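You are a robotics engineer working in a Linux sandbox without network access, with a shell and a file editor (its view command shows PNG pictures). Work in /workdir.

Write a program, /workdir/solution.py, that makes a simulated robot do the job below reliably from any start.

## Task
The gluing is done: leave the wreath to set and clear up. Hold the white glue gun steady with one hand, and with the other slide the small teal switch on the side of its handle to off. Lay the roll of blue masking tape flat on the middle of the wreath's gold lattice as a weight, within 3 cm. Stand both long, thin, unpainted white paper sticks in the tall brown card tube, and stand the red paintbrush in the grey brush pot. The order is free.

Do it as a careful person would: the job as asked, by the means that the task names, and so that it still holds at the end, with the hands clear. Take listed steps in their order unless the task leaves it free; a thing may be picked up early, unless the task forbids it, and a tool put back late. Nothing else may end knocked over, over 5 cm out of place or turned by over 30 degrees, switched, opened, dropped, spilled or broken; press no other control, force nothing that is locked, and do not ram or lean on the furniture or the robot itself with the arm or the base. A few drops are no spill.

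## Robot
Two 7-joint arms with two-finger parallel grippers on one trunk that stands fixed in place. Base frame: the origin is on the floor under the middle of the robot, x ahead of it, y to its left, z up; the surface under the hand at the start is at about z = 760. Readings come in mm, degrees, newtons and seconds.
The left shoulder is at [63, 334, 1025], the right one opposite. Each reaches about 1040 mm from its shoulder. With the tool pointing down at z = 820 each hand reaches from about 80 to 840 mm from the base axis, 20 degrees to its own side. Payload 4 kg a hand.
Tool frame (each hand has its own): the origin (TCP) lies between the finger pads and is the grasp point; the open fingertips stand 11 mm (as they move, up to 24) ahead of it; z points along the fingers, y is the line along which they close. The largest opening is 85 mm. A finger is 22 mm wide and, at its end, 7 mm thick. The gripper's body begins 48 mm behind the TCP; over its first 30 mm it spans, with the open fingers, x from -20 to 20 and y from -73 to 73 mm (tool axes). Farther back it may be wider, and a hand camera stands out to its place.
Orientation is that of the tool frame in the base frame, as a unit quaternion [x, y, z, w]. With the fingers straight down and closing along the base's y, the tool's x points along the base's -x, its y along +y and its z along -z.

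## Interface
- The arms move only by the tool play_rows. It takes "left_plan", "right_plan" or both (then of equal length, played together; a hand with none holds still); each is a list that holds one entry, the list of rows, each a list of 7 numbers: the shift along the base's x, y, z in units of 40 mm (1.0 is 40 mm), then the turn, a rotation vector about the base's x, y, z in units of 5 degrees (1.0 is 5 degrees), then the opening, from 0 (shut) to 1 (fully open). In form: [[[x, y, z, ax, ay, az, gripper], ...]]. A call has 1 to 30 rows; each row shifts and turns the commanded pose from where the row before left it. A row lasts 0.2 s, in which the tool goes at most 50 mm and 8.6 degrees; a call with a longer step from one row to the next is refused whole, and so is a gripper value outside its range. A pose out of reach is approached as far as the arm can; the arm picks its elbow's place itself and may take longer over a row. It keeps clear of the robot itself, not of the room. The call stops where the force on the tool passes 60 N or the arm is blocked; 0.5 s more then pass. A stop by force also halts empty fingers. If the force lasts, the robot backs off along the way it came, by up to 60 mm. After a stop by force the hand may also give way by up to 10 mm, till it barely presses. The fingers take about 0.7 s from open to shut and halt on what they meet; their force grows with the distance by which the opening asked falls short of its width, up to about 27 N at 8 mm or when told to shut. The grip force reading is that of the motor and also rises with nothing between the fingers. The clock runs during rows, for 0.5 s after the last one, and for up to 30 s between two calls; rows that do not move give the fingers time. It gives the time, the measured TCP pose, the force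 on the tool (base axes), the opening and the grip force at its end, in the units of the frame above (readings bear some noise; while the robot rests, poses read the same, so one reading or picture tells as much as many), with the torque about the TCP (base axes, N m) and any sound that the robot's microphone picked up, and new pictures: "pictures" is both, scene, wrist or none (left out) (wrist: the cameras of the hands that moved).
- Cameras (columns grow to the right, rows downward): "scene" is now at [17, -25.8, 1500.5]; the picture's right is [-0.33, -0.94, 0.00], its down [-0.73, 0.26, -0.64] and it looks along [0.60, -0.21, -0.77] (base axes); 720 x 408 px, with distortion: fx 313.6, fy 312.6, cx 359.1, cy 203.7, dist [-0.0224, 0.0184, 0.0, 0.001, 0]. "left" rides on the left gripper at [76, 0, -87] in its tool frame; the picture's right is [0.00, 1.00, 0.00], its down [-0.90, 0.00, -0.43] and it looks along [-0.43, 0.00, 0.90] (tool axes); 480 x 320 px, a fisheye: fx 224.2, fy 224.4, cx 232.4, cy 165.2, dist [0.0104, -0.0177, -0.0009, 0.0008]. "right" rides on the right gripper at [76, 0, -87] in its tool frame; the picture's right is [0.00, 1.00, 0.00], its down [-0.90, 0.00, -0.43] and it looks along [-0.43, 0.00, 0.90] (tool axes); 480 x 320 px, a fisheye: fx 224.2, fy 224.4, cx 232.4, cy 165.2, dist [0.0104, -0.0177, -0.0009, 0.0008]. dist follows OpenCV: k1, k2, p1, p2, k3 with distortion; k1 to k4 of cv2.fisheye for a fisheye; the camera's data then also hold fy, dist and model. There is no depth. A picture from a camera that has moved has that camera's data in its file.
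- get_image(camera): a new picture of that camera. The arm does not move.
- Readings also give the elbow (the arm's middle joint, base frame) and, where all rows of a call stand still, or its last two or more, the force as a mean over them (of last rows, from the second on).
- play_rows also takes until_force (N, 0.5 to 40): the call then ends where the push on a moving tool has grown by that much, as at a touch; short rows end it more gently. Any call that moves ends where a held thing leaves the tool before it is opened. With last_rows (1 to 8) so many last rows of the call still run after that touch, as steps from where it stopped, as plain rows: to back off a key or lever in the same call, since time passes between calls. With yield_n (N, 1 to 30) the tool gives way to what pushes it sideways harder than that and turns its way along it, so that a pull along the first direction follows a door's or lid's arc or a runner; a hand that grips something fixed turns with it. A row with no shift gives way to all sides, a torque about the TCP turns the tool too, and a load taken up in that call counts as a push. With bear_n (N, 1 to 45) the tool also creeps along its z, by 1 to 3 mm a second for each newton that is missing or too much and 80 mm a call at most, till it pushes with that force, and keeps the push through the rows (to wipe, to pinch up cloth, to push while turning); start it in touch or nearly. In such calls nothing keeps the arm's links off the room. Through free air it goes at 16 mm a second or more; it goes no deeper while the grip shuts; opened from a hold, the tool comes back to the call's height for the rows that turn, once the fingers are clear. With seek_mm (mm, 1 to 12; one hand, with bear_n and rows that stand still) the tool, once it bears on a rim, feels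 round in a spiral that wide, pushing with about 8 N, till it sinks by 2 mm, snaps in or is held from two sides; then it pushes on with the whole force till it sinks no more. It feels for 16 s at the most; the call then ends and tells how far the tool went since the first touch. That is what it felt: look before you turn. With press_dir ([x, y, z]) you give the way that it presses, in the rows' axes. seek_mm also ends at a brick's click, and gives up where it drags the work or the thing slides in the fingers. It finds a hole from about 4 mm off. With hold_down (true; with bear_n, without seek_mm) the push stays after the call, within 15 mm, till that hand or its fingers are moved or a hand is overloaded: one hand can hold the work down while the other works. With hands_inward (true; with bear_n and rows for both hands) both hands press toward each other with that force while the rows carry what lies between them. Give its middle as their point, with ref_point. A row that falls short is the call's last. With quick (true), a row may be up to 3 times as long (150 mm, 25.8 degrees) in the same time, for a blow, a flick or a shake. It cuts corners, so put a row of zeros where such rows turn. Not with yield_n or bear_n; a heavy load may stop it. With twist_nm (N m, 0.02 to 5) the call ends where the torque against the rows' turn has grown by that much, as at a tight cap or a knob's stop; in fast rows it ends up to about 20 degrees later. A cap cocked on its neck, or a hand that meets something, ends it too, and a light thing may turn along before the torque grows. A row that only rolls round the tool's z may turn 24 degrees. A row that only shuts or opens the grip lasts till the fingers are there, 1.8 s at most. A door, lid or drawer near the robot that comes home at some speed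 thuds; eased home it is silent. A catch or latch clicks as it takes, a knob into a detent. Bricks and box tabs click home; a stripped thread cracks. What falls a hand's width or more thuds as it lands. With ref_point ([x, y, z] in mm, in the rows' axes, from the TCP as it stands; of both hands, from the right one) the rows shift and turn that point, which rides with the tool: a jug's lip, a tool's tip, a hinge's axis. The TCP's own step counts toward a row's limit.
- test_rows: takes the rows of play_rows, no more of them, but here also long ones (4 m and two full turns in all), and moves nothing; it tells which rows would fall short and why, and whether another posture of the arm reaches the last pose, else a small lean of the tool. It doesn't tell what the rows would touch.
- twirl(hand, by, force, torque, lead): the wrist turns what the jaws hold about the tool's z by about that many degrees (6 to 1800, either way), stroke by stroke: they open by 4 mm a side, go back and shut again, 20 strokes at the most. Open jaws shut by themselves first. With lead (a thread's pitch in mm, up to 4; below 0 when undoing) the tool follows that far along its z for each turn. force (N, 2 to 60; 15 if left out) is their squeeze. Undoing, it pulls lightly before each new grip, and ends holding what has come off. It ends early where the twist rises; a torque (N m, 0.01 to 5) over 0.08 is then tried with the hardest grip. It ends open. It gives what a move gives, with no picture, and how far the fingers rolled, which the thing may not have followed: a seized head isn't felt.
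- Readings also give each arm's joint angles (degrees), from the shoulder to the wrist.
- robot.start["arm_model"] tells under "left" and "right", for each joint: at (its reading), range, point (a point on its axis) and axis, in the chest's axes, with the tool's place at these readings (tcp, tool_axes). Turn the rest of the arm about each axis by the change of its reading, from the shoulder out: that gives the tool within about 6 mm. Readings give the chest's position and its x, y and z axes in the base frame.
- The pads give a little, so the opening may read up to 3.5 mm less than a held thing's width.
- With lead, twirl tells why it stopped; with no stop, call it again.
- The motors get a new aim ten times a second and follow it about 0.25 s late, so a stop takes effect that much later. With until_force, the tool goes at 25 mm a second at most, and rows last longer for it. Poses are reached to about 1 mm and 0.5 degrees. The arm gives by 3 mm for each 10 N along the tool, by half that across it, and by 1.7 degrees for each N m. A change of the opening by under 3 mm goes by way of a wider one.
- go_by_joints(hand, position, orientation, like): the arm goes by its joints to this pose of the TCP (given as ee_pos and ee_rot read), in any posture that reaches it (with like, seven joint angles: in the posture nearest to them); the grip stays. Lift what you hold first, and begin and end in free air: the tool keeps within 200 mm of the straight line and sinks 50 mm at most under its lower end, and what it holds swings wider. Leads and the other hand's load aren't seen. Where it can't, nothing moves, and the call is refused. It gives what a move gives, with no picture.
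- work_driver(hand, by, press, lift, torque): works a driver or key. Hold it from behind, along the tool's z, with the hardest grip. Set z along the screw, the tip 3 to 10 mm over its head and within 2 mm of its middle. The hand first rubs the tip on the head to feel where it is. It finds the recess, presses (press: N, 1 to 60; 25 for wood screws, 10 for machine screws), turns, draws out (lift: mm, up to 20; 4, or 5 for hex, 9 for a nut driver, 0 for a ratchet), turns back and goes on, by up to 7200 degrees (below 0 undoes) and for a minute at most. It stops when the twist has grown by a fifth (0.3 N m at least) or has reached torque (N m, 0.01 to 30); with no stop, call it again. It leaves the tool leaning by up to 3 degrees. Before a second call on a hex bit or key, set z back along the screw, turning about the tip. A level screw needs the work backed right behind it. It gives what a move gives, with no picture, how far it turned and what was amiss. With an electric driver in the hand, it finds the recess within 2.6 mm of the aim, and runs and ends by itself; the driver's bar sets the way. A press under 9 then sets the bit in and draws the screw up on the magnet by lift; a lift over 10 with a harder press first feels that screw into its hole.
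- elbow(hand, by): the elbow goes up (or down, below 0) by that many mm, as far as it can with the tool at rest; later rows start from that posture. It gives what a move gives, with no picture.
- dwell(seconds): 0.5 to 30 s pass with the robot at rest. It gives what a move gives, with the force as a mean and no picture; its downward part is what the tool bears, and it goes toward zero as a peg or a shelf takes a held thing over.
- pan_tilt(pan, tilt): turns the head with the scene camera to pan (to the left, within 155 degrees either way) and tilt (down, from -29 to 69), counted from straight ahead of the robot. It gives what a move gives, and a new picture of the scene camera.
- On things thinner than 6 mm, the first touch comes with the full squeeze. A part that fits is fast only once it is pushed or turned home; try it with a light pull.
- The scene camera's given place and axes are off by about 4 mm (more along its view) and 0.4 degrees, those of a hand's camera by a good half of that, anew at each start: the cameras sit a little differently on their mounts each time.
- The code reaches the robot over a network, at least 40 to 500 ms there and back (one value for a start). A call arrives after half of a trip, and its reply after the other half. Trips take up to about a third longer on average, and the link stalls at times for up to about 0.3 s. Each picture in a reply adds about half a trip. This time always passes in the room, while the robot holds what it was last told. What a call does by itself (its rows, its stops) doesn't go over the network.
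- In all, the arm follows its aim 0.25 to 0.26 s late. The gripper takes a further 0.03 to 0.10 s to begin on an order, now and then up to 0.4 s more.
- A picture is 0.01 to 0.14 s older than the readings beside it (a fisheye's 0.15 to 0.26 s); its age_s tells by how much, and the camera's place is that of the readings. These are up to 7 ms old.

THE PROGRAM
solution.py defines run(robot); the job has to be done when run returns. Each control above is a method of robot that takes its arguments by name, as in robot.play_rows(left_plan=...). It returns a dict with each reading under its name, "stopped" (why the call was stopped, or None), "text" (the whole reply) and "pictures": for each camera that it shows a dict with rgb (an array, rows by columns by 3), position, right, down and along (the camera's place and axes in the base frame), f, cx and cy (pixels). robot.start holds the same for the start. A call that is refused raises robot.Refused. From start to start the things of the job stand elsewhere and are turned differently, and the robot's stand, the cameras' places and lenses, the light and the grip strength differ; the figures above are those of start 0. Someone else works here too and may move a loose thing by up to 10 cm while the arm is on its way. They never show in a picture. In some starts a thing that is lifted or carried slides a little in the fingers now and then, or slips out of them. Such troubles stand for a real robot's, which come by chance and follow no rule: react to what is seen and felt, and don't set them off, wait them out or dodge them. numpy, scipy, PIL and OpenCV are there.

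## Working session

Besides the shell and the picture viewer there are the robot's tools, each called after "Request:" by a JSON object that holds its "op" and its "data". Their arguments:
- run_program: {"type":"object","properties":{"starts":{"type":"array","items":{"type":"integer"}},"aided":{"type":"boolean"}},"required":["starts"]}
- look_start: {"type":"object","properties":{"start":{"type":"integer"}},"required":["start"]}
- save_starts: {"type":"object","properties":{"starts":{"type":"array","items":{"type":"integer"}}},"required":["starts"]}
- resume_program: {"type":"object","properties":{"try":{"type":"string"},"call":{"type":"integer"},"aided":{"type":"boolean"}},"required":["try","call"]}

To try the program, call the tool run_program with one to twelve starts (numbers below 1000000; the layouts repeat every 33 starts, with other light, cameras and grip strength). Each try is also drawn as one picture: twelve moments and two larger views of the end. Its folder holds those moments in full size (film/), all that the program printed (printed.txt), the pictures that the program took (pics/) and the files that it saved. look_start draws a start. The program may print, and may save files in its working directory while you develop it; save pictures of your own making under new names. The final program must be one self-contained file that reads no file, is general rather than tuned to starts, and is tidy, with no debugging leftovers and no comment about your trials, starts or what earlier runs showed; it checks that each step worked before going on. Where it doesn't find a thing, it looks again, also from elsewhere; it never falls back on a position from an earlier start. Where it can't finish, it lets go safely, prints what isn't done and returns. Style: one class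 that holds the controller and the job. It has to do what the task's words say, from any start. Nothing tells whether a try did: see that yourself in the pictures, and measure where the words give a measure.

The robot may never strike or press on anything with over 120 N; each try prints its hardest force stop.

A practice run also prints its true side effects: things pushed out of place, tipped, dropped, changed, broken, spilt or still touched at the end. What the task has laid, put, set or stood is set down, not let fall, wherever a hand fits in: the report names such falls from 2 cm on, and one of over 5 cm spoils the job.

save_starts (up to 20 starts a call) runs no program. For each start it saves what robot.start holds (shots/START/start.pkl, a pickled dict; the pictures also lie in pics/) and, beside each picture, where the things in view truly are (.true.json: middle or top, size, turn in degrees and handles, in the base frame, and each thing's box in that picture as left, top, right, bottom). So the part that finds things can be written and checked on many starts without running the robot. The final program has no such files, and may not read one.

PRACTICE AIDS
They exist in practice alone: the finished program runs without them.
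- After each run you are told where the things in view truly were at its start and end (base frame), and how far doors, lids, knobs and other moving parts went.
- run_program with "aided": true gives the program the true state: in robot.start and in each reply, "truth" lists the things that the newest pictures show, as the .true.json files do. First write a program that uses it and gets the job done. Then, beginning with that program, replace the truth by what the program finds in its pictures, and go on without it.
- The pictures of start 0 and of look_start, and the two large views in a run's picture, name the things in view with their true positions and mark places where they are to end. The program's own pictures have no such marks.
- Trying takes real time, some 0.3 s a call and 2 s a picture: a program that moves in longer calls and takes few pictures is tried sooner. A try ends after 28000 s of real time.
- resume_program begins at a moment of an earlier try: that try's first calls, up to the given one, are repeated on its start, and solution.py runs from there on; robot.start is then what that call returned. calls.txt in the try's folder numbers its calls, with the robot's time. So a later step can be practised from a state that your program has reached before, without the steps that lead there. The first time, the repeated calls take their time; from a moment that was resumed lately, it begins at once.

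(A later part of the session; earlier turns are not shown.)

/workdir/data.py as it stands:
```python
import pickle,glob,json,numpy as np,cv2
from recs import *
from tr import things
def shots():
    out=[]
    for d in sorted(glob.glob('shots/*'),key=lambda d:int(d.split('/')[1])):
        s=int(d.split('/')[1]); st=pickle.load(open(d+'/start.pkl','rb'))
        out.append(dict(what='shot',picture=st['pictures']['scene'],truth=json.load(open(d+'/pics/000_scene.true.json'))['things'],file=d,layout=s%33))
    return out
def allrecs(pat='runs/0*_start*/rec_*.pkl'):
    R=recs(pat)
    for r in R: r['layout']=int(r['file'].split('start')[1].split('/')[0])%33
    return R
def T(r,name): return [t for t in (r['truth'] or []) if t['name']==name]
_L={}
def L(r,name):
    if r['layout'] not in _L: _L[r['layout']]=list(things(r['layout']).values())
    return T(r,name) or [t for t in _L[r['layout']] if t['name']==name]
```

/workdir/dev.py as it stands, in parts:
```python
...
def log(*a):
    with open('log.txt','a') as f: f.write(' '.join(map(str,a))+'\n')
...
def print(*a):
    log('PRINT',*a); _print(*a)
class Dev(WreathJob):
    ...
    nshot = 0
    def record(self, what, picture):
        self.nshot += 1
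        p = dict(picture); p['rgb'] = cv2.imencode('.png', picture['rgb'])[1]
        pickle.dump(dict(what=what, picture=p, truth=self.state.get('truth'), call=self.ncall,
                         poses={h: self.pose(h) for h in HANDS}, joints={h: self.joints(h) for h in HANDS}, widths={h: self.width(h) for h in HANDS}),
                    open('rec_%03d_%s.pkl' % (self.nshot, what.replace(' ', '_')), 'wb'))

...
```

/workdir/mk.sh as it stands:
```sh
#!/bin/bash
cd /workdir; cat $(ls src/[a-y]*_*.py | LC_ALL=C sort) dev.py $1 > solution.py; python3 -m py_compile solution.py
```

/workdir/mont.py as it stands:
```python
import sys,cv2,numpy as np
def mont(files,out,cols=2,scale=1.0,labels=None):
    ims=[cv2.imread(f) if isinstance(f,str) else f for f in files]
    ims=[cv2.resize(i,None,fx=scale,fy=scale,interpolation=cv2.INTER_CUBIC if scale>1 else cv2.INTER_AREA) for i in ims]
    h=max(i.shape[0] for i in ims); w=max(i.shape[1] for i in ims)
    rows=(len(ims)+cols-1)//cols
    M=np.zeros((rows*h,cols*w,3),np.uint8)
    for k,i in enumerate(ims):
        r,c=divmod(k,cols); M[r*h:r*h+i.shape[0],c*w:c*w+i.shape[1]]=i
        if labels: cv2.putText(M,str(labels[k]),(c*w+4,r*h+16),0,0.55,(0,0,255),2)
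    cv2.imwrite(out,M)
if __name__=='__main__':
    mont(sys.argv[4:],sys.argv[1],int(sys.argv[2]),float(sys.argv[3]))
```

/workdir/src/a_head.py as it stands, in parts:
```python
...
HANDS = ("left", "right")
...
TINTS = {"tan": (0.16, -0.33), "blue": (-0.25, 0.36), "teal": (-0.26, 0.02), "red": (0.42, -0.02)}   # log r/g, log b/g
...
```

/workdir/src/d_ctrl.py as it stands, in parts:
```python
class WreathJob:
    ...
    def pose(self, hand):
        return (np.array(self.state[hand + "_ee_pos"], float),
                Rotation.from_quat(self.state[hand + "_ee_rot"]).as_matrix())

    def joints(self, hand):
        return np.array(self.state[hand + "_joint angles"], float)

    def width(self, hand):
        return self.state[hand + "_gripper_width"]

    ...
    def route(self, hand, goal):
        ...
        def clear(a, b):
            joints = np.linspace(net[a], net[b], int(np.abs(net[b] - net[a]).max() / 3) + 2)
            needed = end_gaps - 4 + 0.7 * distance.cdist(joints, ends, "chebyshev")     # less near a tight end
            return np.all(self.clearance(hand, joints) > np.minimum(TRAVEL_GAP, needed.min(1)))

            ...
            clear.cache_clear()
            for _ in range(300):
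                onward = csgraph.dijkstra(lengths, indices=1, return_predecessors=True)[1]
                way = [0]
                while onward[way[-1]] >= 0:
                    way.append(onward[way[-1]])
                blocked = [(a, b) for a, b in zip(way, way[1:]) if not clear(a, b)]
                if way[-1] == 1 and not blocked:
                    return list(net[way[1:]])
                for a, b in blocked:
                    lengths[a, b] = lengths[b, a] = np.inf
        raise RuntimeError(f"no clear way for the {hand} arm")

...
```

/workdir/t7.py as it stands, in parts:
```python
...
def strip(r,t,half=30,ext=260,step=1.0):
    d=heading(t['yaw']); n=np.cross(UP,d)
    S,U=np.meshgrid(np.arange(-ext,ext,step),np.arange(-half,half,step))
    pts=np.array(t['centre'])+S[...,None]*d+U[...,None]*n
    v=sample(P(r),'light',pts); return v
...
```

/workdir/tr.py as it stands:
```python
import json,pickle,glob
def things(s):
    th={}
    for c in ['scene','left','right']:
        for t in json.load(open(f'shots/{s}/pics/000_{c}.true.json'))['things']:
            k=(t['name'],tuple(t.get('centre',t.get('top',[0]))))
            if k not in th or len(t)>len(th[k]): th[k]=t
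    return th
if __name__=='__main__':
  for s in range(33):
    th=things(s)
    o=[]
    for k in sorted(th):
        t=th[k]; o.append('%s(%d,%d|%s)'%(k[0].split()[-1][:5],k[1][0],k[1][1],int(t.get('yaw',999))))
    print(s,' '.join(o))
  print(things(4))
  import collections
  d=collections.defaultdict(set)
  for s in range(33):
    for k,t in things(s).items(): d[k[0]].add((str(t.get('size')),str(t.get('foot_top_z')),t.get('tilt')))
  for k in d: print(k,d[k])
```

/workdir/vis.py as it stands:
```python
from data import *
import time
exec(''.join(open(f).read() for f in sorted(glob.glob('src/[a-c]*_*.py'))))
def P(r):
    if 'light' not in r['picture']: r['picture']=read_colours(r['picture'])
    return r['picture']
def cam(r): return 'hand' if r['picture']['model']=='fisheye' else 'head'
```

```bash
cd /workdir && python3 - <<'E'
def sub(f,old,new):
    s=open(f).read(); assert old in s,(f,old); open(f,'w').write(s.replace(old,new,1))
sub('src/d_ctrl.py',"""                    return list(net[way[1:]])
""","""                    corners = [0]
                    while corners[-1] != 1:
                        corners.append(next(b for b in reversed(way) if clear(corners[-1], b)))
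                    return list(net[corners[1:]])
""")
E
export OMP_NUM_THREADS=1; (python3 ksim.py 0 1 -14 > o1.txt 2>&1 & python3 ksim.py 0 1 10 > o2.txt 2>&1; wait); cat o1.txt o2.txt | cut -c1-230
```

```text
0 49 2531 1360 5s 2/0.0s 2/0.0s 2/0.0s r 3/0.1s r 3/0.1s 2/0.0s r 2/0.1s | All done.
1 45 2256 1416 5s 2/0.0s 2/0.0s r 2/0.0s 2/0.0s l 3/0.1s 2/0.1s l 2/0.1s 2/0.0s | All done.
2 53 2509 1378 4s 2/0.0s 2/0.0s l 4/0.1s r 3/0.1s r 3/0.1s | All done.
3 47 2312 1405 6s 2/0.0s 2/0.0s 2/0.0s 2/0.0s r 2/0.0s 2/0.0s r 2/0.1s 2/0.0s r 2/0.1s | All done.
4 55 2528 1367 6s 2/0.0s 2/0.0s 2/0.0s r 2/0.0s 2/0.0s r 3/0.1s r 3/0.1s | All done.
5 50 2432 1459 6s 2/0.0s 2/0.0s 2/0.0s r 3/0.0s 2/0.0s l 2/0.1s 2/0.0s l 3/0.1s | All done.
6 55 2711 1420 6s 2/0.0s 2/0.0s 2/0.0s r 3/0.1s l 2/0.1s 2/0.1s l 4/0.1s 3/0.1s | All done.
7 51 2279 1375 6s 2/0.0s 2/0.0s l 3/0.1s r 2/0.1s r 3/0.1s | All done.
8 49 2293 1377 4s 2/0.0s 2/0.0s l 3/0.0s r 3/0.1s 2/0.0s r 3/0.1s | All done.
9 53 2516 1383 5s 2/0.0s 2/0.0s r 3/0.1s 2/0.0s r 2/0.0s 3/0.0s r 3/0.1s 2/0.0s | All done.
10 48 2635 1412 6s 2/0.0s 2/0.0s l 3/0.0s l 3/0.1s 2/0.0s l 2/0.0s | All done.
11 51 2380 1375 5s 2/0.0s 2/0.0s 2/0.0s r 3/0.0s r 2/0.1s 2/0.0s r 2/0.0s | All done.
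12 50 2393 1399 5s 2/0.0s 2/0.0s 2/0.0s r 2/0.0s 2/0.0s r 3/0.1s 3/0.1s r 2/0.1s 2/0.0s | All done.
13 48 2414 1466 5s 2/0.0s l 3/0.0s 2/0.0s l 2/0.1s 2/0.0s l 3/0.1s 2/0.0s | All done.
14 52 2274 1371 5s 2/0.0s 2/0.0s l 3/0.0s r 3/0.1s r 3/0.1s | All done.
15 51 2550 1409 4s 2/0.0s 2/0.0s 2/0.0s r 2/0.0s 2/0.0s r 3/0.1s r 2/0.1s | All done.
16 49 2280 1398 5s 2/0.0s r 2/0.0s 2/0.0s r 3/0.1s r 3/0.1s | All done.
17 47 2421 1459 6s 2/0.0s 2/0.0s r 2/0.0s 2/0.0s l 4/0.1s 2/0.0s l 2/0.1s | All done.
18 49 2503 1428 4s 2/0.0s 2/0.0s l 4/0.0s l 3/0.1s 2/0.0s l 3/0.1s 2/0.0s | All done.
19 52 2296 1379 5s 2/0.0s 2/0.0s l 4/0.1s r 3/0.1s 2/0.0s r 3/0.1s | All done.
20 55 2614 1379 4s 2/0.0s 2/0.0s r 3/0.1s 2/0.0s r 3/0.1s r 3/0.1s 2/0.0s | All done.
21 51 2466 1438 5s 2/0.0s 2/0.0s 2/0.0s r 2/0.0s 2/0.0s r 3/0.1s r 2/0.1s 2/0.1s | All done.
22 53 2448 1388 6s 2/0.0s l 3/0.1s r 3/0.1s 2/0.1s r 3/0.1s 2/0.1s | All done.
23 51 2450 1418 5s 2/0.0s 2/0.0s 2/0.0s r 2/0.0s 2/0.0s l 2/0.1s 2/0.1s l 2/0.1s 2/0.0s | All done.
24 49 2340 1459 5s 2/0.0s r 2/0.0s 2/0.0s r 2/0.1s 2/0.0s 3/0.1s r 2/0.1s | All done.
25 56 2349 1450 6s 2/0.0s l 2/0.1s r 3/0.1s 2/0.0s r 4/0.1s 2/0.0s | All done.
26 51 2281 1389 5s 2/0.0s 2/0.0s l 2/0.0s r 2/0.1s 2/0.0s r 3/0.1s | All done.
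27 53 2531 1374 5s 2/0.0s 2/0.0s 2/0.0s r 2/0.1s 2/0.0s r 3/0.1s 2/0.0s r 2/0.1s | All done.
28 50 2642 1463 5s 2/0.0s 2/0.0s l 3/0.0s 2/0.0s l 2/0.1s 2/0.1s l 5/0.2s 3/0.1s | All done.
29 56 2363 1415 6s 2/0.0s r 2/0.0s 2/0.0s r 3/0.1s 2/0.0s r 3/0.1s 2/0.0s | All done.
30 50 2244 1382 5s 2/0.0s r 2/0.0s 2/0.0s r 3/0.1s 2/0.0s r 2/0.1s 2/0.0s | All done.
31 50 2410 1397 5s 2/0.0s 2/0.0s l 4/0.1s r 3/0.1s 2/0.0s r 3/0.1s | All done.
32 54 2567 1410 5s 2/0.0s 2/0.0s 2/0.0s r 2/0.1s 2/0.0s r 2/0.1s r 3/0.1s 2/0.0s | All done.
0 50 2547 1360 5s 2/0.0s 2/0.0s 2/0.0s r 3/0.0s r 3/0.1s 2/0.0s r 3/0.1s | All done.
1 44 2198 1448 4s 2/0.0s 2/0.0s r 2/0.0s l 3/0.1s 2/0.0s l 3/0.0s | All done.
2 53 2452 1411 4s 2/0.0s 2/0.0s l 4/0.1s r 3/0.1s 2/0.0s r 3/0.1s | All done.
3 47 2307 1405 5s 2/0.0s 2/0.0s 2/0.0s 2/0.0s r 2/0.0s r 2/0.1s 2/0.0s 2/0.0s r 2/0.1s | All done.
4 52 2435 1367 5s 2/0.0s 2/0.0s 2/0.0s r 2/0.0s r 3/0.1s r 3/0.1s | All done.
5 49 2375 1450 6s 2/0.0s 2/0.0s 2/0.0s r 3/0.0s l 2/0.1s 2/0.1s l 3/0.1s | All done.
6 53 2607 1350 6s 2/0.0s 2/0.0s 2/0.0s r 3/0.1s 2/0.0s l 2/0.1s 2/0.0s l 4/0.1s | All done.
7 54 2307 1417 6s 2/0.0s 2/0.0s l 3/0.1s r 2/0.1s 2/0.0s r 2/0.1s | All done.
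8 52 2331 1415 4s 2/0.0s 2/0.0s l 3/0.0s r 3/0.1s 2/0.0s r 3/0.1s | All done.
9 49 2435 1405 5s 2/0.0s 2/0.0s r 3/0.0s r 2/0.1s 2/0.0s 3/0.0s r 3/0.1s | All done.
10 47 2536 1412 5s 2/0.0s 2/0.0s l 3/0.0s l 3/0.1s l 3/0.1s | All done.
11 50 2340 1375 5s 2/0.0s 2/0.0s 2/0.0s r 3/0.1s r 2/0.1s 2/0.0s r 2/0.0s | All done.
12 48 2315 1399 5s 2/0.0s 2/0.0s 2/0.0s r 2/0.0s r 3/0.1s 2/0.0s 3/0.1s r 2/0.1s | All done.
13 46 2341 1430 5s 2/0.0s l 3/0.0s l 3/0.1s 2/0.1s l 2/0.1s | All done.
14 51 2239 1371 5s 2/0.0s 2/0.0s l 3/0.1s r 3/0.1s r 3/0.1s | All done.
15 53 2575 1377 4s 2/0.0s 2/0.0s 2/0.0s r 2/0.0s r 3/0.1s r 4/0.1s | All done.
16 50 2327 1398 5s 2/0.0s r 2/0.0s r 3/0.1s 2/0.0s r 2/0.1s | All done.
17 48 2399 1450 6s 2/0.0s 2/0.0s r 2/0.0s l 4/0.1s 2/0.1s l 3/0.1s | All done.
18 48 2471 1428 3s 2/0.0s 2/0.0s l 4/0.0s l 3/0.1s 2/0.0s l 3/0.0s | All done.
19 51 2294 1379 5s 2/0.0s 2/0.0s l 4/0.1s r 3/0.1s 2/0.0s r 3/0.1s | All done.
20 52 2547 1379 4s 2/0.0s 2/0.0s r 3/0.1s r 3/0.1s r 3/0.1s | All done.
21 51 2386 1407 5s 2/0.0s 2/0.0s 2/0.0s r 2/0.0s 2/0.0s r 3/0.1s 2/0.0s r 2/0.1s | All done.
22 53 2451 1388 6s 2/0.0s l 3/0.0s r 3/0.1s 2/0.1s r 3/0.1s | All done.
23 49 2376 1371 5s 2/0.0s 2/0.0s 2/0.0s r 2/0.0s l 2/0.1s 2/0.1s l 2/0.1s | All done.
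24 47 2307 1388 5s 2/0.0s r 2/0.0s r 2/0.1s 3/0.1s r 2/0.1s | All done.
25 54 2300 1477 6s 2/0.0s l 2/0.0s r 3/0.1s r 3/0.1s | All done.
26 51 2269 1389 5s 2/0.0s 2/0.0s l 2/0.0s 2/0.0s r 2/0.1s 2/0.0s r 3/0.1s | All done.
27 49 2438 1374 5s 2/0.0s 2/0.0s 2/0.0s r 2/0.0s r 3/0.1s 2/0.0s r 2/0.1s | All done.
28 48 2522 1350 4s 2/0.0s 2/0.0s l 3/0.0s l 2/0.1s 2/0.0s l 4/0.1s | All done.
29 53 2318 1425 5s 2/0.0s r 2/0.0s r 3/0.1s 2/0.0s r 3/0.1s | All done.
30 50 2181 1403 5s 2/0.0s r 2/0.0s 2/0.0s r 3/0.1s 2/0.0s 2/0.0s r 2/0.1s | All done.
31 54 2445 1415 5s 2/0.0s 2/0.0s l 4/0.1s r 3/0.1s 2/0.0s 2/0.0s r 4/0.1s | All done.
32 52 2507 1373 5s 2/0.0s 2/0.0s 2/0.0s r 2/0.0s r 2/0.1s r 3/0.1s | All done.
```

```bash
cd /workdir && cp dev.py dev_v1.py && python3 - <<'E'
s=open('dev.py').read()
i=s.index('    def record(')
s=s[:i]+'''    last = None
    def record(self, what, picture):
        if picture is self.last: return self.nshot
        self.last = picture; self.nshot += 1
        p = {k: v for k, v in picture.items() if k not in ('light', 'colour', *TINTS)}; p['rgb'] = cv2.imencode('.png', picture['rgb'])[1]
        pickle.dump(dict(what=what, picture=p, truth=self.state.get('truth'), call=self.ncall,
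                         poses={h: self.pose(h) for h in HANDS}, joints={h: self.joints(h) for h in HANDS}, widths={h: self.width(h) for h in HANDS}),
                    open('rec_%03d_%s.pkl' % (self.nshot, what.replace(' ', '_')), 'wb'))
        return self.nshot
    def watch_truth(self, r): pass
def _fmt(x):
    if isinstance(x, dict): return '%s a%.1f' % (_fmt(x['switch']), x['angle'])
    if isinstance(x, list): return ' & '.join(map(_fmt, x))
    if isinstance(x, np.ndarray): return str(np.round(x[..., :2]).astype(int).tolist()).replace(' ', '')
    return '%.1f' % x if isinstance(x, float) else str(x)
def _wrap(name):
    f = globals()[name]
    def g(picture, *a):
        DBG.clear(); x = f(picture, *a)
        tag = a[0] if a and isinstance(a[0], str) else ''
        n = Dev.me.record((name + ' ' + tag).strip(), picture)
        log('  ?', n, 'hand' if picture['model'] == 'fisheye' else 'head', name, tag, _fmt(x), 'q', *['%.2f' % q for q in DBG])
        return x
    globals()[name] = g
DBG = globals().get('DBG', [])
for _n in 'find_table find_holder find_wreath find_tape find_gun find_dot find_rods follow_rod held_top held_swing rod_in_mouth'.split(): _wrap(_n)
def run(robot):
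    Dev(robot).run()
'''
open('dev.py','w').write(s)
E
./mk.sh; cat > chk.py <<'E'
# summary of runs: troubles and weakest scores
import sys,glob,re
for d in sorted(glob.glob(sys.argv[1])):
    L=open(d+'/log.txt').read().split('\n'); q={}
    for l in L:
        if l.startswith('  ?'):
            w=l.split(); k=w[2][:2]+':'+w[3].replace('find_','')[:6]+(':'+w[4][:2] if w[4] in('tube','pot','teal','light','brush','stick') else '')
            v=[float(x) for x in l.split(' q')[1].split()]
            if 'None' in l:
                if 'light' not in k and 'rods' not in k: q.setdefault('NONE '+k,[]).extend(v)
            elif 'held_t' in k: q.setdefault(k,[]).append(float(w[4]))
            else: q.setdefault(k,[]).extend(v)
    t=[l for l in L if l.startswith('#')][-1].split()[1]
    print(d.split('/')[1],t,*[l[6:90] for l in L if l.startswith('PRINT')],*[l[:150] for l in L if 'STOP' in l or 'LIKE' in l],sep=' | ')
    if len(sys.argv)>2: print('    ',' '.join('%s=%s'%(k,'%.2f'%min(v) if 'held_t' not in k else '/'.join('%d'%x for x in v)) for k,v in q.items() if v))
E
```

```text
(no output)
```

Request:
{"op": "run_program", "data": {"starts": [37,38,39,43], "aided": true}}

```text
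start 37: the program ran to its end; ended at 864 s after 482 calls; force stops 0; side effects: bare stick on the floor; long stick was pushed out of place; bare stick was dropped, not set down; picture: runs/009_start37/film.png
truly, at the start (base frame, mm): glue gun middle [578.0, 286.0, 779.0], turned -89.0 degrees; masking tape middle [766.0, -358.0, 772.0], turned 79.0 degrees; lattice top [784.0, 12.0, 788.0], turned -90.0 degrees; unpainted paper stick middle [291.0, -175.0, 763.0], turned 96.0 degrees; tall card tube middle [389.0, -520.0, 870.0], turned 62.0 degrees; unpainted paper stick middle [397.0, 86.0, 763.0], turned 87.0 degrees; art brush middle [537.0, -37.0, 765.0], turned 122.0 degrees; brush pot middle [307.0, 275.0, 809.0], turned 69.0 degrees; glue gun trigger middle [585.0, 303.0, 778.0], turned to -0.0 degrees (shut 0.0, open 20.0)
truly, at the end (base frame, mm): glue gun middle [578.0, 283.0, 779.0], turned -86.0 degrees; masking tape middle [779.0, 15.0, 801.0], turned 97.0 degrees; lattice top [776.0, 17.0, 788.0], turned -93.0 degrees; tall card tube middle [389.0, -520.0, 870.0], turned 62.0 degrees; unpainted paper stick middle [408.0, -498.0, 966.0], turned 44.0 degrees; art brush middle [290.0, 299.0, 857.0], turned 127.0 degrees; brush pot middle [307.0, 275.0, 809.0], turned 69.0 degrees
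truly, parts that move: glue gun trigger turns from 0 (shut) to 20 (open) degrees: -0 at the start, -0 to -0 on the way, -0 at the end; first fern leaf middle turns from -60 (shut) to 60 (open) degrees: 0 at the start, 0 to 0 on the way, 0 at the end; first fern leaf tip turns from -60 (shut) to 60 (open) degrees: -0 at the start, -0 to -0 on the way, -0 at the end; second fern leaf tip turns from -60 (shut) to 60 (open) degrees: -0 at the start, -0 to -0 on the way, -0 at the end; second fern leaf middle turns from -60 (shut) to 60 (open) degrees: -0 at the start, -0 to -0 on the way, -0 at the end; third fern leaf middle turns from -60 (shut) to 60 (open) degrees: 0 at the start, 0 to 0 on the way, 0 at the end; glue gun switch slides from 0 (shut) to 7 (open) mm: 7 at the start, -0 to 7 on the way, -0 at the end; fitted glue stick slides from 0 (shut) to 88 (open) mm: 22 at the start, 22 to 22 on the way, 22 at the end
weight_lattice: the right arm was stopped: stopped (right hand): the held thing left the tool; the commanded pose is now the measured one
weight_lattice: the tape isn't where it was
weight_lattice: the tape isn't where it was
weight_lattice: the tape isn't where it was
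weight_lattice: the tape isn't where it was
weight_lattice: the tape isn't where it was
stand_rods: the right arm was stopped: stopped (right hand): the held thing left the tool; the commanded pose is now the measured one
stand_rods: no stick is to be seen
stand_rods: no stick is to be seen
stand_rods: no stick is to be seen
stand_rods: no stick is to be seen
stand_rods: no stick is to be seen
weight_lattice: the tape isn't where it was
weight_lattice: the tape isn't where it was
weight_lattice: the right hand has lost what it held
weight_lattice: the right arm was stopped: stopped (right hand): the held thing left the tool; the commanded pose is now the measured one
Not done: stand both sticks in the tube

start 38: the program ran to its end; ended at 306 s after 173 calls; force stops 0; side effects: none; picture: runs/009_start38/film.png
truly, at the start (base frame, mm): glue gun middle [628.0, 286.0, 779.0], turned -89.0 degrees; masking tape middle [608.0, -291.0, 772.0], turned 83.0 degrees; lattice top [834.0, 12.0, 788.0], turned -90.0 degrees; unpainted paper stick middle [356.0, 0.0, 763.0], turned 94.0 degrees; tall card tube middle [411.0, -360.0, 870.0], turned -39.0 degrees; unpainted paper stick middle [480.0, -50.0, 763.0], turned -90.0 degrees; art brush middle [569.0, 16.0, 765.0], turned 124.0 degrees; brush pot middle [334.0, 392.0, 809.0], turned -154.0 degrees
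truly, at the end (base frame, mm): glue gun middle [630.0, 287.0, 778.0], turned -87.0 degrees; masking tape middle [842.0, 10.0, 801.0], turned 119.0 degrees; lattice top [834.0, 12.0, 788.0], turned -90.0 degrees; unpainted paper stick middle [400.0, -389.0, 968.0], turned 76.0 degrees; tall card tube middle [411.0, -360.0, 870.0], turned -39.0 degrees; unpainted paper stick middle [407.0, -392.0, 970.0], turned -121.0 degrees; art brush middle [319.0, 418.0, 857.0], turned 123.0 degrees; brush pot middle [334.0, 392.0, 809.0], turned -154.0 degrees
truly, parts that move: first fern leaf tip turns from -60 (shut) to 60 (open) degrees: -0 at the start, -0 to -0 on the way, -0 at the end; first fern leaf middle turns from -60 (shut) to 60 (open) degrees: 0 at the start, 0 to 0 on the way, 0 at the end; second fern leaf tip turns from -60 (shut) to 60 (open) degrees: -0 at the start, -0 to -0 on the way, -0 at the end; second fern leaf middle turns from -60 (shut) to 60 (open) degrees: -0 at the start, -0 to -0 on the way, -0 at the end; third fern leaf middle turns from -60 (shut) to 60 (open) degrees: 0 at the start, 0 to 0 on the way, 0 at the end; fitted glue stick slides from 0 (shut) to 88 (open) mm: 22 at the start, 22 to 22 on the way, 22 at the end; glue gun trigger turns from 0 (shut) to 20 (open) degrees: -0 at the start, -0 to -0 on the way, -0 at the end; glue gun switch slides from 0 (shut) to 7 (open) mm: 7 at the start, -0 to 7 on the way, -0 at the end
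All done.

start 39: the program ran to its end; ended at 537 s after 282 calls; force stops 0; side effects: none; picture: runs/009_start39/film.png
truly, at the start (base frame, mm): glue gun middle [628.0, 236.0, 779.0], turned -89.0 degrees; masking tape middle [605.0, -338.0, 772.0], turned 68.0 degrees; lattice top [834.0, -38.0, 788.0], turned -90.0 degrees; unpainted paper stick middle [425.0, -110.0, 763.0], turned 96.0 degrees; tall card tube middle [448.0, -396.0, 870.0], turned -27.0 degrees; unpainted paper stick middle [484.0, 84.0, 763.0], turned -96.0 degrees; art brush middle [583.0, -110.0, 765.0], turned -80.0 degrees; brush pot middle [338.0, 40.0, 809.0], turned -105.0 degrees
truly, at the end (base frame, mm): glue gun middle [630.0, 231.0, 779.0], turned -86.0 degrees; masking tape middle [834.0, -46.0, 801.0], turned 47.0 degrees; lattice top [834.0, -38.0, 788.0], turned -90.0 degrees; unpainted paper stick middle [425.0, -110.0, 763.0], turned 96.0 degrees; tall card tube middle [448.0, -396.0, 870.0], turned -27.0 degrees; unpainted paper stick middle [454.0, -426.0, 966.0], turned -93.0 degrees; art brush middle [327.0, 68.0, 857.0], turned 125.0 degrees; brush pot middle [339.0, 41.0, 809.0], turned -105.0 degrees
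truly, parts that move: first fern leaf middle turns from -60 (shut) to 60 (open) degrees: 0 at the start, 0 to 0 on the way, 0 at the end; first fern leaf tip turns from -60 (shut) to 60 (open) degrees: -0 at the start, -0 to -0 on the way, -0 at the end; second fern leaf tip turns from -60 (shut) to 60 (open) degrees: -0 at the start, -0 to -0 on the way, -0 at the end; second fern leaf middle turns from -60 (shut) to 60 (open) degrees: -0 at the start, -0 to -0 on the way, -0 at the end; fitted glue stick slides from 0 (shut) to 88 (open) mm: 22 at the start, 22 to 22 on the way, 22 at the end; glue gun trigger turns from 0 (shut) to 20 (open) degrees: -0 at the start, -0 to -0 on the way, -0 at the end; wire stand turns from 0 (shut) to 115 (open) degrees: 0 at the start, 0 to 0 on the way, 0 at the end; glue gun switch slides from 0 (shut) to 7 (open) mm: 7 at the start, -0 to 7 on the way, -0 at the end
weight_lattice: the tape isn't where it was
weight_lattice: the left hand has lost what it held
weight_lattice: the left arm was stopped: stopped (left hand): the held thing left the tool; the commanded pose is now the measured one
weight_lattice: the left hand has lost what it held
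weight_lattice: the left arm was stopped: stopped (left hand): the held thing left the tool; the commanded pose is now the measured one
weight_lattice: the left arm was stopped: stopped (left hand): the held thing left the tool; the commanded pose is now the measured one
stand_rods: the fingers missed the stick
stand_rods: the left arm has no posture for its next step
stand_rods: the left arm has no posture for its next step
stand_rods: the left arm has no posture for its next step
stand_rods: the left arm has no posture for its next step
stand_rods: the left arm has no posture for its next step
Not done: stand both sticks in the tube

start 43: the program ran to its end; ended at 366 s after 190 calls; force stops 0; side effects: none; picture: runs/009_start43/film.png
truly, at the start (base frame, mm): glue gun middle [578.0, 336.0, 779.0], turned -89.0 degrees; masking tape middle [681.0, -245.0, 772.0], turned -31.0 degrees; lattice top [784.0, 62.0, 788.0], turned -90.0 degrees; unpainted paper stick middle [390.0, 52.0, 763.0], turned -95.0 degrees; tall card tube middle [536.0, -180.0, 870.0], turned 73.0 degrees; unpainted paper stick middle [430.0, 1.0, 763.0], turned -90.0 degrees; art brush middle [534.0, -9.0, 765.0], turned 51.0 degrees; brush pot middle [353.0, 501.0, 809.0], turned -176.0 degrees
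truly, at the end (base frame, mm): glue gun middle [578.0, 333.0, 779.0], turned -88.0 degrees; masking tape middle [788.0, 59.0, 801.0], turned -60.0 degrees; lattice top [784.0, 62.0, 788.0], turned -90.0 degrees; unpainted paper stick middle [534.0, -210.0, 966.0], turned -91.0 degrees; tall card tube middle [536.0, -180.0, 870.0], turned 73.0 degrees; unpainted paper stick middle [527.0, -211.0, 970.0], turned -92.0 degrees; art brush middle [337.0, 526.0, 857.0], turned 123.0 degrees; brush pot middle [353.0, 501.0, 809.0], turned -176.0 degrees
truly, parts that move: first fern leaf middle turns from -60 (shut) to 60 (open) degrees: 0 at the start, 0 to 0 on the way, 0 at the end; second fern leaf middle turns from -60 (shut) to 60 (open) degrees: -0 at the start, -0 to -0 on the way, -0 at the end; first fern leaf tip turns from -60 (shut) to 60 (open) degrees: -0 at the start, -0 to -0 on the way, -0 at the end; fourth tuft of red petals turns from -35 (shut) to 65 (open) degrees: 0 at the start, 0 to 0 on the way, 0 at the end; fifth tuft of red petals turns from -35 (shut) to 65 (open) degrees: 0 at the start, 0 to 0 on the way, 0 at the end; second fern leaf tip turns from -60 (shut) to 60 (open) degrees: -0 at the start, -0 to -0 on the way, -0 at the end; third fern leaf middle turns from -60 (shut) to 60 (open) degrees: 0 at the start, 0 to 0 on the way, 0 at the end; third fern leaf tip turns from -60 (shut) to 60 (open) degrees: -0 at the start, -0 to -0 on the way, -0 at the end
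All done.
```

```bash
cd /workdir && grep -v "find_table\|find_holder" runs/009_start37/log.txt | sed -n '28,75p' | cut -c1-190
```

```text
  ? 7 hand find_dot light [625,313] q 1.00
#36 t=66.9 play r [591.2, 248.1, 893.6] F[-0.3, -1.0, -0.3] w0.1 g25.3 
#37 t=68.2 play r [593.7, 191.7, 945.2] F[0.2, 0.5, -0.5] w0.1 g25.4 
#38 t=69.7 play l [517.1, 344.9, 789.1] F[0.1, 0.0, 0.1] w60.4 g0.1 
#39 t=70.9 play l [517.9, 344.8, 829.8] F[0.5, 0.0, -0.9] w60.4 g0.1 
#40 t=72.2 play l [494.8, 347.3, 913.3] F[1.0, 0.3, 0.1] w60.4 g0.0 
#41 t=76.0 go_b r [679.7, -219.5, 1088.1] F[-0.7, -0.1, -0.2] w0.1 g25.1  dq=0.2 dp=1.1 J[0, 32, 7, 64, -34, 72, 53]
#42 t=79.7 go_b r [419.4, -619.9, 1269.9] F[-0.8, 0.4, 1.0] w0.1 g25.2  dq=0.7 dp=0.6 J[-18, 9, 26, 59, -3, 93, -3]
#43 t=82.3 go_b l [531.0, 504.3, 1081.2] F[-0.2, 0.7, 0.1] w60.4 g0.0  dq=1.1 dp=0.6 J[-38, 14, -21, 89, 4, 59, 2]
#44 t=84.9 go_b l [419.5, 620.1, 1270.3] F[1.2, 0.4, -0.3] w60.4 g0.0  dq=2.2 dp=0.6 J[-54, 10, -22, 58, 8, 93, -11]
  ? 8 head find_wreath  [781,9] q 0.86
  ? 8 head find_tape  [762,-359] q 0.58
#47 t=90.4 play r [419.8, -619.7, 1269.8] F[0.0, 0.1, -0.3] w55.2 g0.1 
#48 t=92.6 go_b r [627.0, -543.7, 1091.1] F[0.0, 0.3, 0.9] w55.2 g0.1  dq=1.2 dp=0.9 J[-1, 28, 26, 67, -4, 67, -21]
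#49 t=94.8 go_b r [728.3, -388.8, 886.1] F[0.3, -0.2, -0.5] w55.2 g0.1  dq=0.5 dp=0.4 J[18, 47, 29, 75, -6, 43, -39]
  ? 9 hand find_tape  [766,-358] q 0.87
#52 t=97.5 play r [730.8, -387.0, 826.9] F[0.0, 0.1, 0.7] w55.2 g0.1 
#53 t=99.6 play r [731.5, -388.5, 791.1] F[0.0, 0.2, 0.5] w55.2 g0.0 {'until_force': 3}
  ? 10 hand find_tape  [765,-359] q 0.74
#56 t=102.9 play r [731.5, -388.5, 791.4] F[0.7, -0.2, 0.6] w20.1 g32.8 
#57 t=104.8 play r [731.2, -387.9, 905.1] F[0.7, -0.2, -1.1] w20.1 g33.1 
#58 t=107.2 go_b r [771.9, -34.8, 914.9] F[-0.1, -0.5, 0.0] w0.0 g26.6  dq=1.1 dp=1.3 J[36, 57, 24, 46, -9, 58, -27] STOP stopped (right hand): the held thing left the tool; the commanded po
PRINT weight_lattice: the right arm was stopped: stopped (right hand): the held thing left the tool; the commanded pose is now the measured one
#59 t=109.4 go_b r [702.2, -411.7, 1126.2] F[0.6, 0.3, -0.1] w0.0 g27.0  dq=0.4 dp=1.1 J[8, 33, 24, 52, -6, 75, -15]
#60 t=111.6 go_b r [419.7, -620.0, 1270.1] F[0.2, -0.2, -0.5] w0.0 g26.3  dq=0.9 dp=0.3 J[-18, 9, 26, 59, -3, 93, -3]
  ? 11 head find_wreath  [781,9] q 0.80
  ? 11 head find_tape  [838,-144] q 0.62
#63 t=117.5 play r [419.6, -619.9, 1270.2] F[-0.4, 0.1, -0.5] w55.5 g0.0 
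#64 t=119.6 go_b r [705.7, -477.5, 1114.1] F[-1.2, 0.9, -0.9] w55.5 g0.2  dq=1.3 dp=0.4 J[-2, 33, 16, 54, -3, 71, -5]
#65 t=122.3 go_b r [836.3, -190.2, 887.4] F[-0.1, 0.3, 0.5] w55.5 g0.0  dq=0.7 dp=1.5 J[14, 58, 7, 48, -4, 50, -6]
  ? 12 hand find_tape  [810,-131] q 0.41
#68 t=125.8 go_b r [808.8, -176.9, 886.0] F[0.7, -0.9, 0.6] w55.5 g0.1  dq=1.4 dp=0.6 J[16, 54, 7, 57, -3, 45, -6]
  ? 13 hand find_tape  [812,-135] q 0.38
#71 t=128.5 play r [810.7, -178.9, 826.4] F[0.0, -0.3, 0.3] w55.5 g0.0 
#72 t=130.3 play r [810.0, -179.4, 808.3] F[-0.5, -0.6, 1.2] w55.5 g0.3 {'until_force': 3} touch
  ? 14 hand find_tape  None q 0.31
  ? 15 hand find_tape  None q 0.32
PRINT weight_lattice: the tape isn't where it was
#77 t=134.6 play r [812.1, -180.0, 847.2] F[0.4, 0.9, -0.7] w55.5 g0.1 
#78 t=136.2 play r [785.9, -185.4, 926.9] F[-0.4, -0.6, -0.1] w55.5 g0.1 
#79 t=139.0 go_b r [677.2, -469.4, 1122.6] F[0.0, 0.4, 0.3] w55.5 g0.0  dq=1.4 dp=1.3 J[-2, 28, 14, 60, -2, 70, -5]
#80 t=141.1 go_b r [419.3, -619.2, 1269.4] F[-0.4, 0.1, -1.6] w55.5 g0.0  dq=1.1 dp=1.2 J[-19, 9, 24, 60, -3, 92, -4]
  ? 16 head find_wreath  [781,9] q 0.79
  ? 16 head find_tape  [839,-144] q 0.62
#83 t=148.0 play r [419.8, -620.1, 1270.1] F[0.4, -0.4, -0.4] w55.5 g0.0 
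#84 t=150.1 go_b r [706.2, -478.3, 1113.3] F[1.0, 1.0, -0.6] w55.5 g0.1  dq=2.0 dp=0.9 J[-4, 33, 14, 53, -2, 71, -5]
#85 t=152.1 go_b r [836.8, -187.9, 886.1] F[0.4, 0.2, 0.5] w55.5 g0.0  dq=1.8 dp=1.0 J[14, 58, 6, 48, -3, 50, -7]
  ? 17 hand find_tape  [804,-136] q 0.41
```

View /workdir/runs/009_start37/film.png

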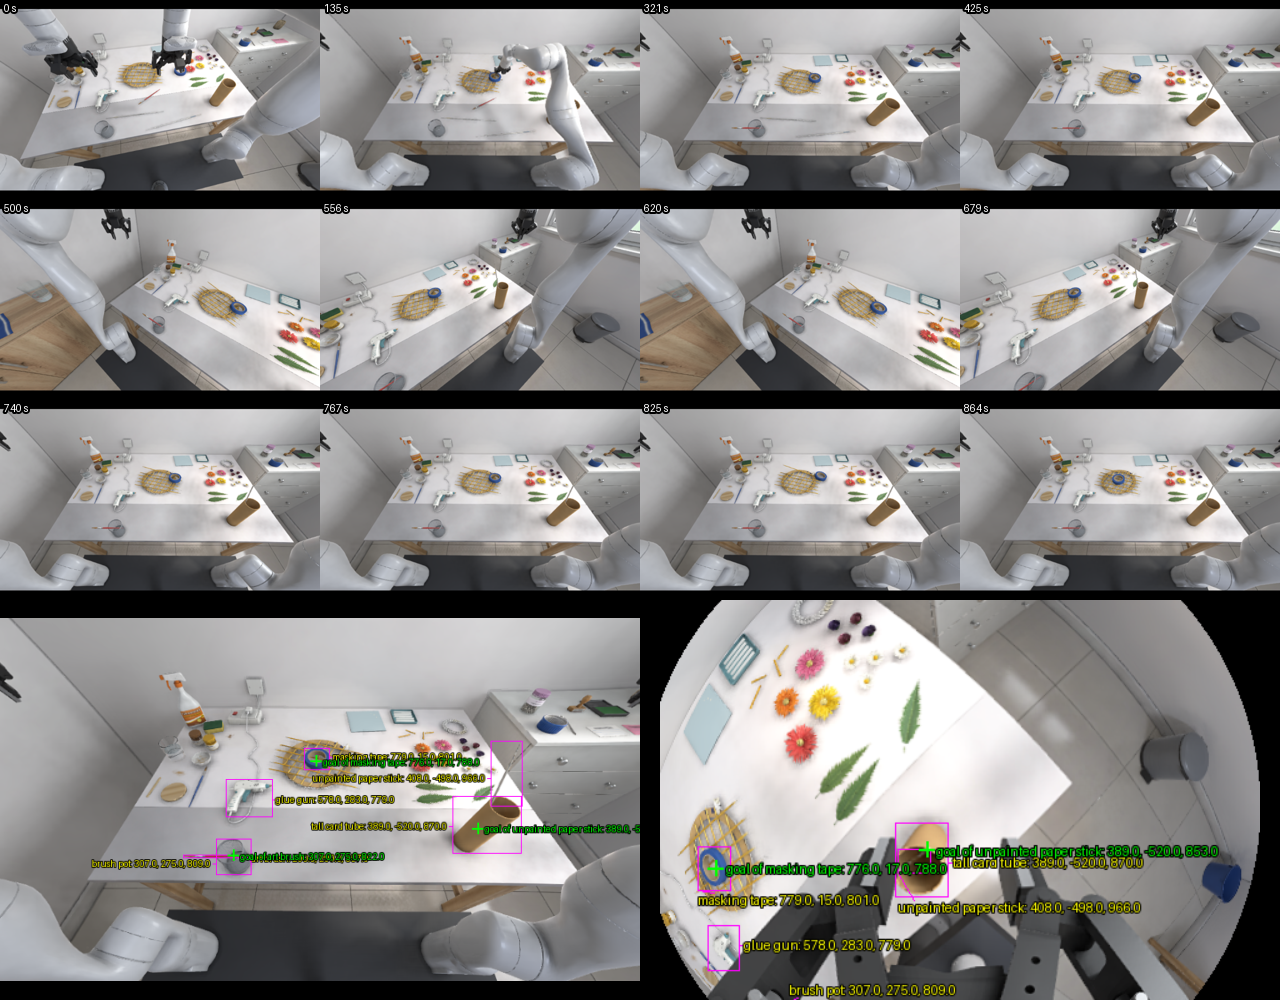

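```bash
cd /workdir && for s in 37 39; do echo == $s; grep -B6 "left the tool; the commanded po$\|STOP\|has lost\|missed" runs/009_start$s/log.txt | grep -v "^PRINT.*stopped" | cut -c1-150; done | head -120
```

```text
== 37
  ? 9 hand find_tape  [766,-358] q 0.87
#52 t=97.5 play r [730.8, -387.0, 826.9] F[0.0, 0.1, 0.7] w55.2 g0.1 
#53 t=99.6 play r [731.5, -388.5, 791.1] F[0.0, 0.2, 0.5] w55.2 g0.0 {'until_force': 3}
  ? 10 hand find_tape  [765,-359] q 0.74
#56 t=102.9 play r [731.5, -388.5, 791.4] F[0.7, -0.2, 0.6] w20.1 g32.8 
#57 t=104.8 play r [731.2, -387.9, 905.1] F[0.7, -0.2, -1.1] w20.1 g33.1 
#58 t=107.2 go_b r [771.9, -34.8, 914.9] F[-0.1, -0.5, 0.0] w0.0 g26.6  dq=1.1 dp=1.3 J[36, 57, 24, 46, -9, 58, -27] STOP stopped (right hand): the he
--
#242 t=408.1 play r [278.4, -54.5, 783.5] F[-0.3, 0.2, 1.3] w29.9 g0.1 {'until_force': 2.0} touch
#243 t=408.9 play r [279.1, -55.9, 785.7] F[0.5, 0.6, 0.9] w29.9 g0.0 
#244 t=410.6 play r [278.5, -55.6, 785.7] F[-0.7, -0.5, 0.0] w5.6 g30.4 
#245 t=412.4 play r [277.3, -54.0, 901.4] F[0.1, -0.7, -0.8] w5.6 g30.3 
  ? 51 hand held_top  83.0 q
#248 t=416.3 go_b r [261.6, -127.6, 944.6] F[-0.4, 0.2, -0.2] w0.0 g25.7  dq=1.3 dp=0.4 J[-25, 35, -75, 114, 13, 64, 24]
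#249 t=417.2 go_b r [261.5, -127.7, 944.5] F[-0.2, 0.4, -0.5] w0.0 g26.2  dq=29.3 dp=99.3 J[-25, 35, -75, 114, 13, 64, 24] LIKE[-54, 36, -81, 113, -13
--
  ? 97 hand find_tape  [794,-134] q 0.85
#450 t=810.4 play r [793.8, -178.2, 854.2] F[-0.5, -0.2, 1.2] w55.0 g0.1 
#451 t=812.5 play r [794.8, -178.5, 820.2] F[0.2, 0.3, -0.1] w55.0 g0.1 {'until_force': 3}
  ? 98 hand find_tape  [796,-134] q 0.70
#454 t=815.8 play r [794.9, -178.8, 820.3] F[0.3, -1.6, 0.1] w20.0 g32.8 
#455 t=817.7 play r [792.8, -178.8, 934.0] F[-0.1, -0.7, 0.3] w0.0 g26.5 
PRINT weight_lattice: the right hand has lost what it held
#456 t=818.6 go_b r [792.8, -178.2, 933.9] F[0.6, 0.2, -0.5] w0.0 g26.5  dq=21.9 dp=366.9 J[16, 49, 8, 58, -3, 49, -6] LIKE[-1, 29, 16, 58, -3, 71, -4
== 39
  ? 13 hand find_tape  [540,-287] q 0.81
#72 t=120.1 play l [497.2, -281.9, 829.2] F[0.0, 0.0, -0.1] w55.6 g0.1 
#73 t=122.2 play l [492.9, -279.7, 791.2] F[-0.8, 0.3, 0.7] w55.6 g0.1 {'until_force': 3}
  ? 14 hand find_tape  [540,-286] q 0.72
#76 t=125.2 play l [493.1, -279.6, 792.0] F[-0.3, -0.6, 0.5] w19.4 g27.9 
#77 t=127.1 play l [494.5, -276.2, 904.5] F[-0.4, -0.2, -0.8] w0.4 g19.8 
PRINT weight_lattice: the left hand has lost what it held
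#78 t=128.0 go_b l [494.0, -276.9, 904.4] F[0.3, 0.4, -0.7] w0.4 g19.8  dq=35.4 dp=569.7 J[28, 59, -43, 60, 17, 46, 37] LIKE[6, 34, -7, 59, 7, 69, 17]
--
  ? 16 hand find_tape  [516,-304] q 0.82
#88 t=147.2 play l [556.1, -285.3, 827.3] F[-0.4, 0.9, 0.5] w54.8 g0.0 
#89 t=150.1 play l [558.0, -287.4, 789.8] F[0.1, -0.7, 0.8] w54.8 g0.1 {'until_force': 3}
  ? 17 hand find_tape  [516,-304] q 0.72
#92 t=153.1 play l [558.1, -287.2, 789.5] F[-0.1, -0.3, 0.8] w20.2 g28.2 
#93 t=155.0 play l [557.6, -287.9, 904.9] F[0.4, 0.6, -0.6] w0.0 g21.4 
PRINT weight_lattice: the left hand has lost what it held
#94 t=155.8 go_b l [557.5, -288.1, 904.5] F[-0.5, -0.4, 0.3] w0.0 g21.1  dq=29.0 dp=576.8 J[42, 56, -8, 54, -13, 43, 36] LIKE[13, 32, 10, 56, -8, 68, 
--
  ? 19 hand find_tape  [589,-320] q 0.83
#104 t=177.2 play l [620.0, -286.8, 823.5] F[0.2, 0.5, -0.3] w55.0 g0.1 
#105 t=179.1 play l [620.1, -287.7, 792.9] F[0.2, 0.2, -0.5] w55.0 g0.0 {'until_force': 3}
  ? 20 hand find_tape  [590,-321] q 0.72
#108 t=182.2 play l [620.2, -287.6, 793.1] F[0.2, -0.2, 0.1] w20.0 g28.2 
#109 t=184.0 play l [618.8, -288.1, 908.5] F[0.3, -0.3, -0.1] w19.8 g0.1  heard: thud
#110 t=185.2 go_b l [655.8, -253.5, 909.4] F[5.4, 4.4, 0.9] w0.2 g20.9  dq=16.1 dp=319.0 J[48, 59, 10, 45, -13, 44, 8] LIKE[32, 61, 25, 41, -23, 48, 1
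--
#193 t=346.3 go_b l [416.1, -9.7, 904.2] F[-0.2, -0.3, -0.1] w30.5 g0.0  dq=0.8 dp=0.9 J[52, 33, 14, 90, -9, 59, -131]
  ? 37 hand follow_rod stick [[447,-303],[405,103]] q 0.55
#196 t=349.6 play l [418.0, 11.7, 834.0] F[-1.8, -7.1, 49.6] w33.7 g8.1 
#197 t=350.7 play l [418.7, 12.0, 832.9] F[-0.5, 0.0, -0.4] w30.5 g0.1 {'until_force': 2.0} touch
#198 t=351.5 play l [417.6, 11.9, 834.2] F[-0.2, 0.5, 0.4] w30.5 g0.1 
#199 t=353.2 play l [417.6, 11.8, 834.2] F[0.4, 0.4, 0.2] w0.0 g20.7 
PRINT stand_rods: the fingers missed the stick
```

```bash
cd /workdir && python3 - <<'E'
from vis import *
from mont import mont
ims=[];lab=[]
for s in (37,39):
  last=None
  for r in allrecs(f'runs/009_start{s}/rec_*.pkl'):
    t=T(r,'masking tape')
    if t:
        k=(t[0]['centre'],t[0]['tilt'],t[0]['foot_top_z'])
        if k!=last and t[0]['centre'][2]<850:
            print(s,r['file'][-24:],r['call'],k, L(r,'lattice')[0]['top']); last=k; new=True
        if new and cam(r)=='hand' and 'tape' in r['what']: ims.append(bgr(r)); lab.append(r['file'][14:24]); new=False
mont(ims[:12],'v/t.png',4,0.9,lab)
E
```

```text
37 7/rec_001_find_table.pkl 8 ([766.0, -358.0, 772.0], 0, [760.0, 785.0]) [784.0, 12.0, 788.0]
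37 7/rec_011_find_table.pkl 62 ([811.0, -136.0, 798.0], 3, [782.0, 814.0]) [784.0, 12.0, 788.0]
37 37/rec_014_find_tape.pkl 74 ([812.0, -136.0, 798.0], 3, [782.0, 814.0]) [784.0, 12.0, 788.0]
37 37/rec_019_find_tape.pkl 94 ([807.0, -135.0, 798.0], 3, [782.0, 814.0]) [782.0, 13.0, 788.0]
37 37/rec_024_find_tape.pkl 114 ([807.0, -135.0, 798.0], 2, [782.0, 814.0]) [782.0, 13.0, 788.0]
37 7/rec_026_find_table.pkl 122 ([807.0, -135.0, 798.0], 3, [782.0, 814.0]) [782.0, 13.0, 788.0]
37 37/rec_034_find_tape.pkl 154 ([803.0, -134.0, 798.0], 3, [782.0, 814.0]) [780.0, 15.0, 788.0]
37 37/rec_094_find_tape.pkl 436 ([797.0, -133.0, 798.0], 2, [782.0, 814.0]) [777.0, 17.0, 788.0]
37 7/rec_096_find_table.pkl 444 ([796.0, -133.0, 798.0], 3, [782.0, 814.0]) [777.0, 17.0, 788.0]
37 7/rec_099_find_table.pkl 460 ([845.0, -195.0, 782.0], 11, [757.0, 808.0]) [776.0, 17.0, 788.0]
37 7/rec_103_find_table.pkl 482 ([779.0, 15.0, 801.0], 1, [787.0, 815.0]) [776.0, 17.0, 788.0]
39 9/rec_001_find_table.pkl 8 ([605.0, -338.0, 772.0], 0, [760.0, 785.0]) [834.0, -38.0, 788.0]
39 39/rec_010_find_tape.pkl 56 ([542.0, -287.0, 772.0], 0, [760.0, 785.0]) [834.0, -38.0, 788.0]
39 9/rec_015_find_table.pkl 82 ([515.0, -303.0, 772.0], 0, [760.0, 785.0]) [834.0, -38.0, 788.0]
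39 9/rec_018_find_table.pkl 98 ([589.0, -321.0, 772.0], 0, [760.0, 785.0]) [834.0, -38.0, 788.0]
39 9/rec_021_find_table.pkl 114 ([591.0, -327.0, 772.0], 0, [760.0, 785.0]) [834.0, -38.0, 788.0]
39 9/rec_052_find_table.pkl 282 ([834.0, -46.0, 801.0], 1, [787.0, 815.0]) [834.0, -38.0, 788.0]
```

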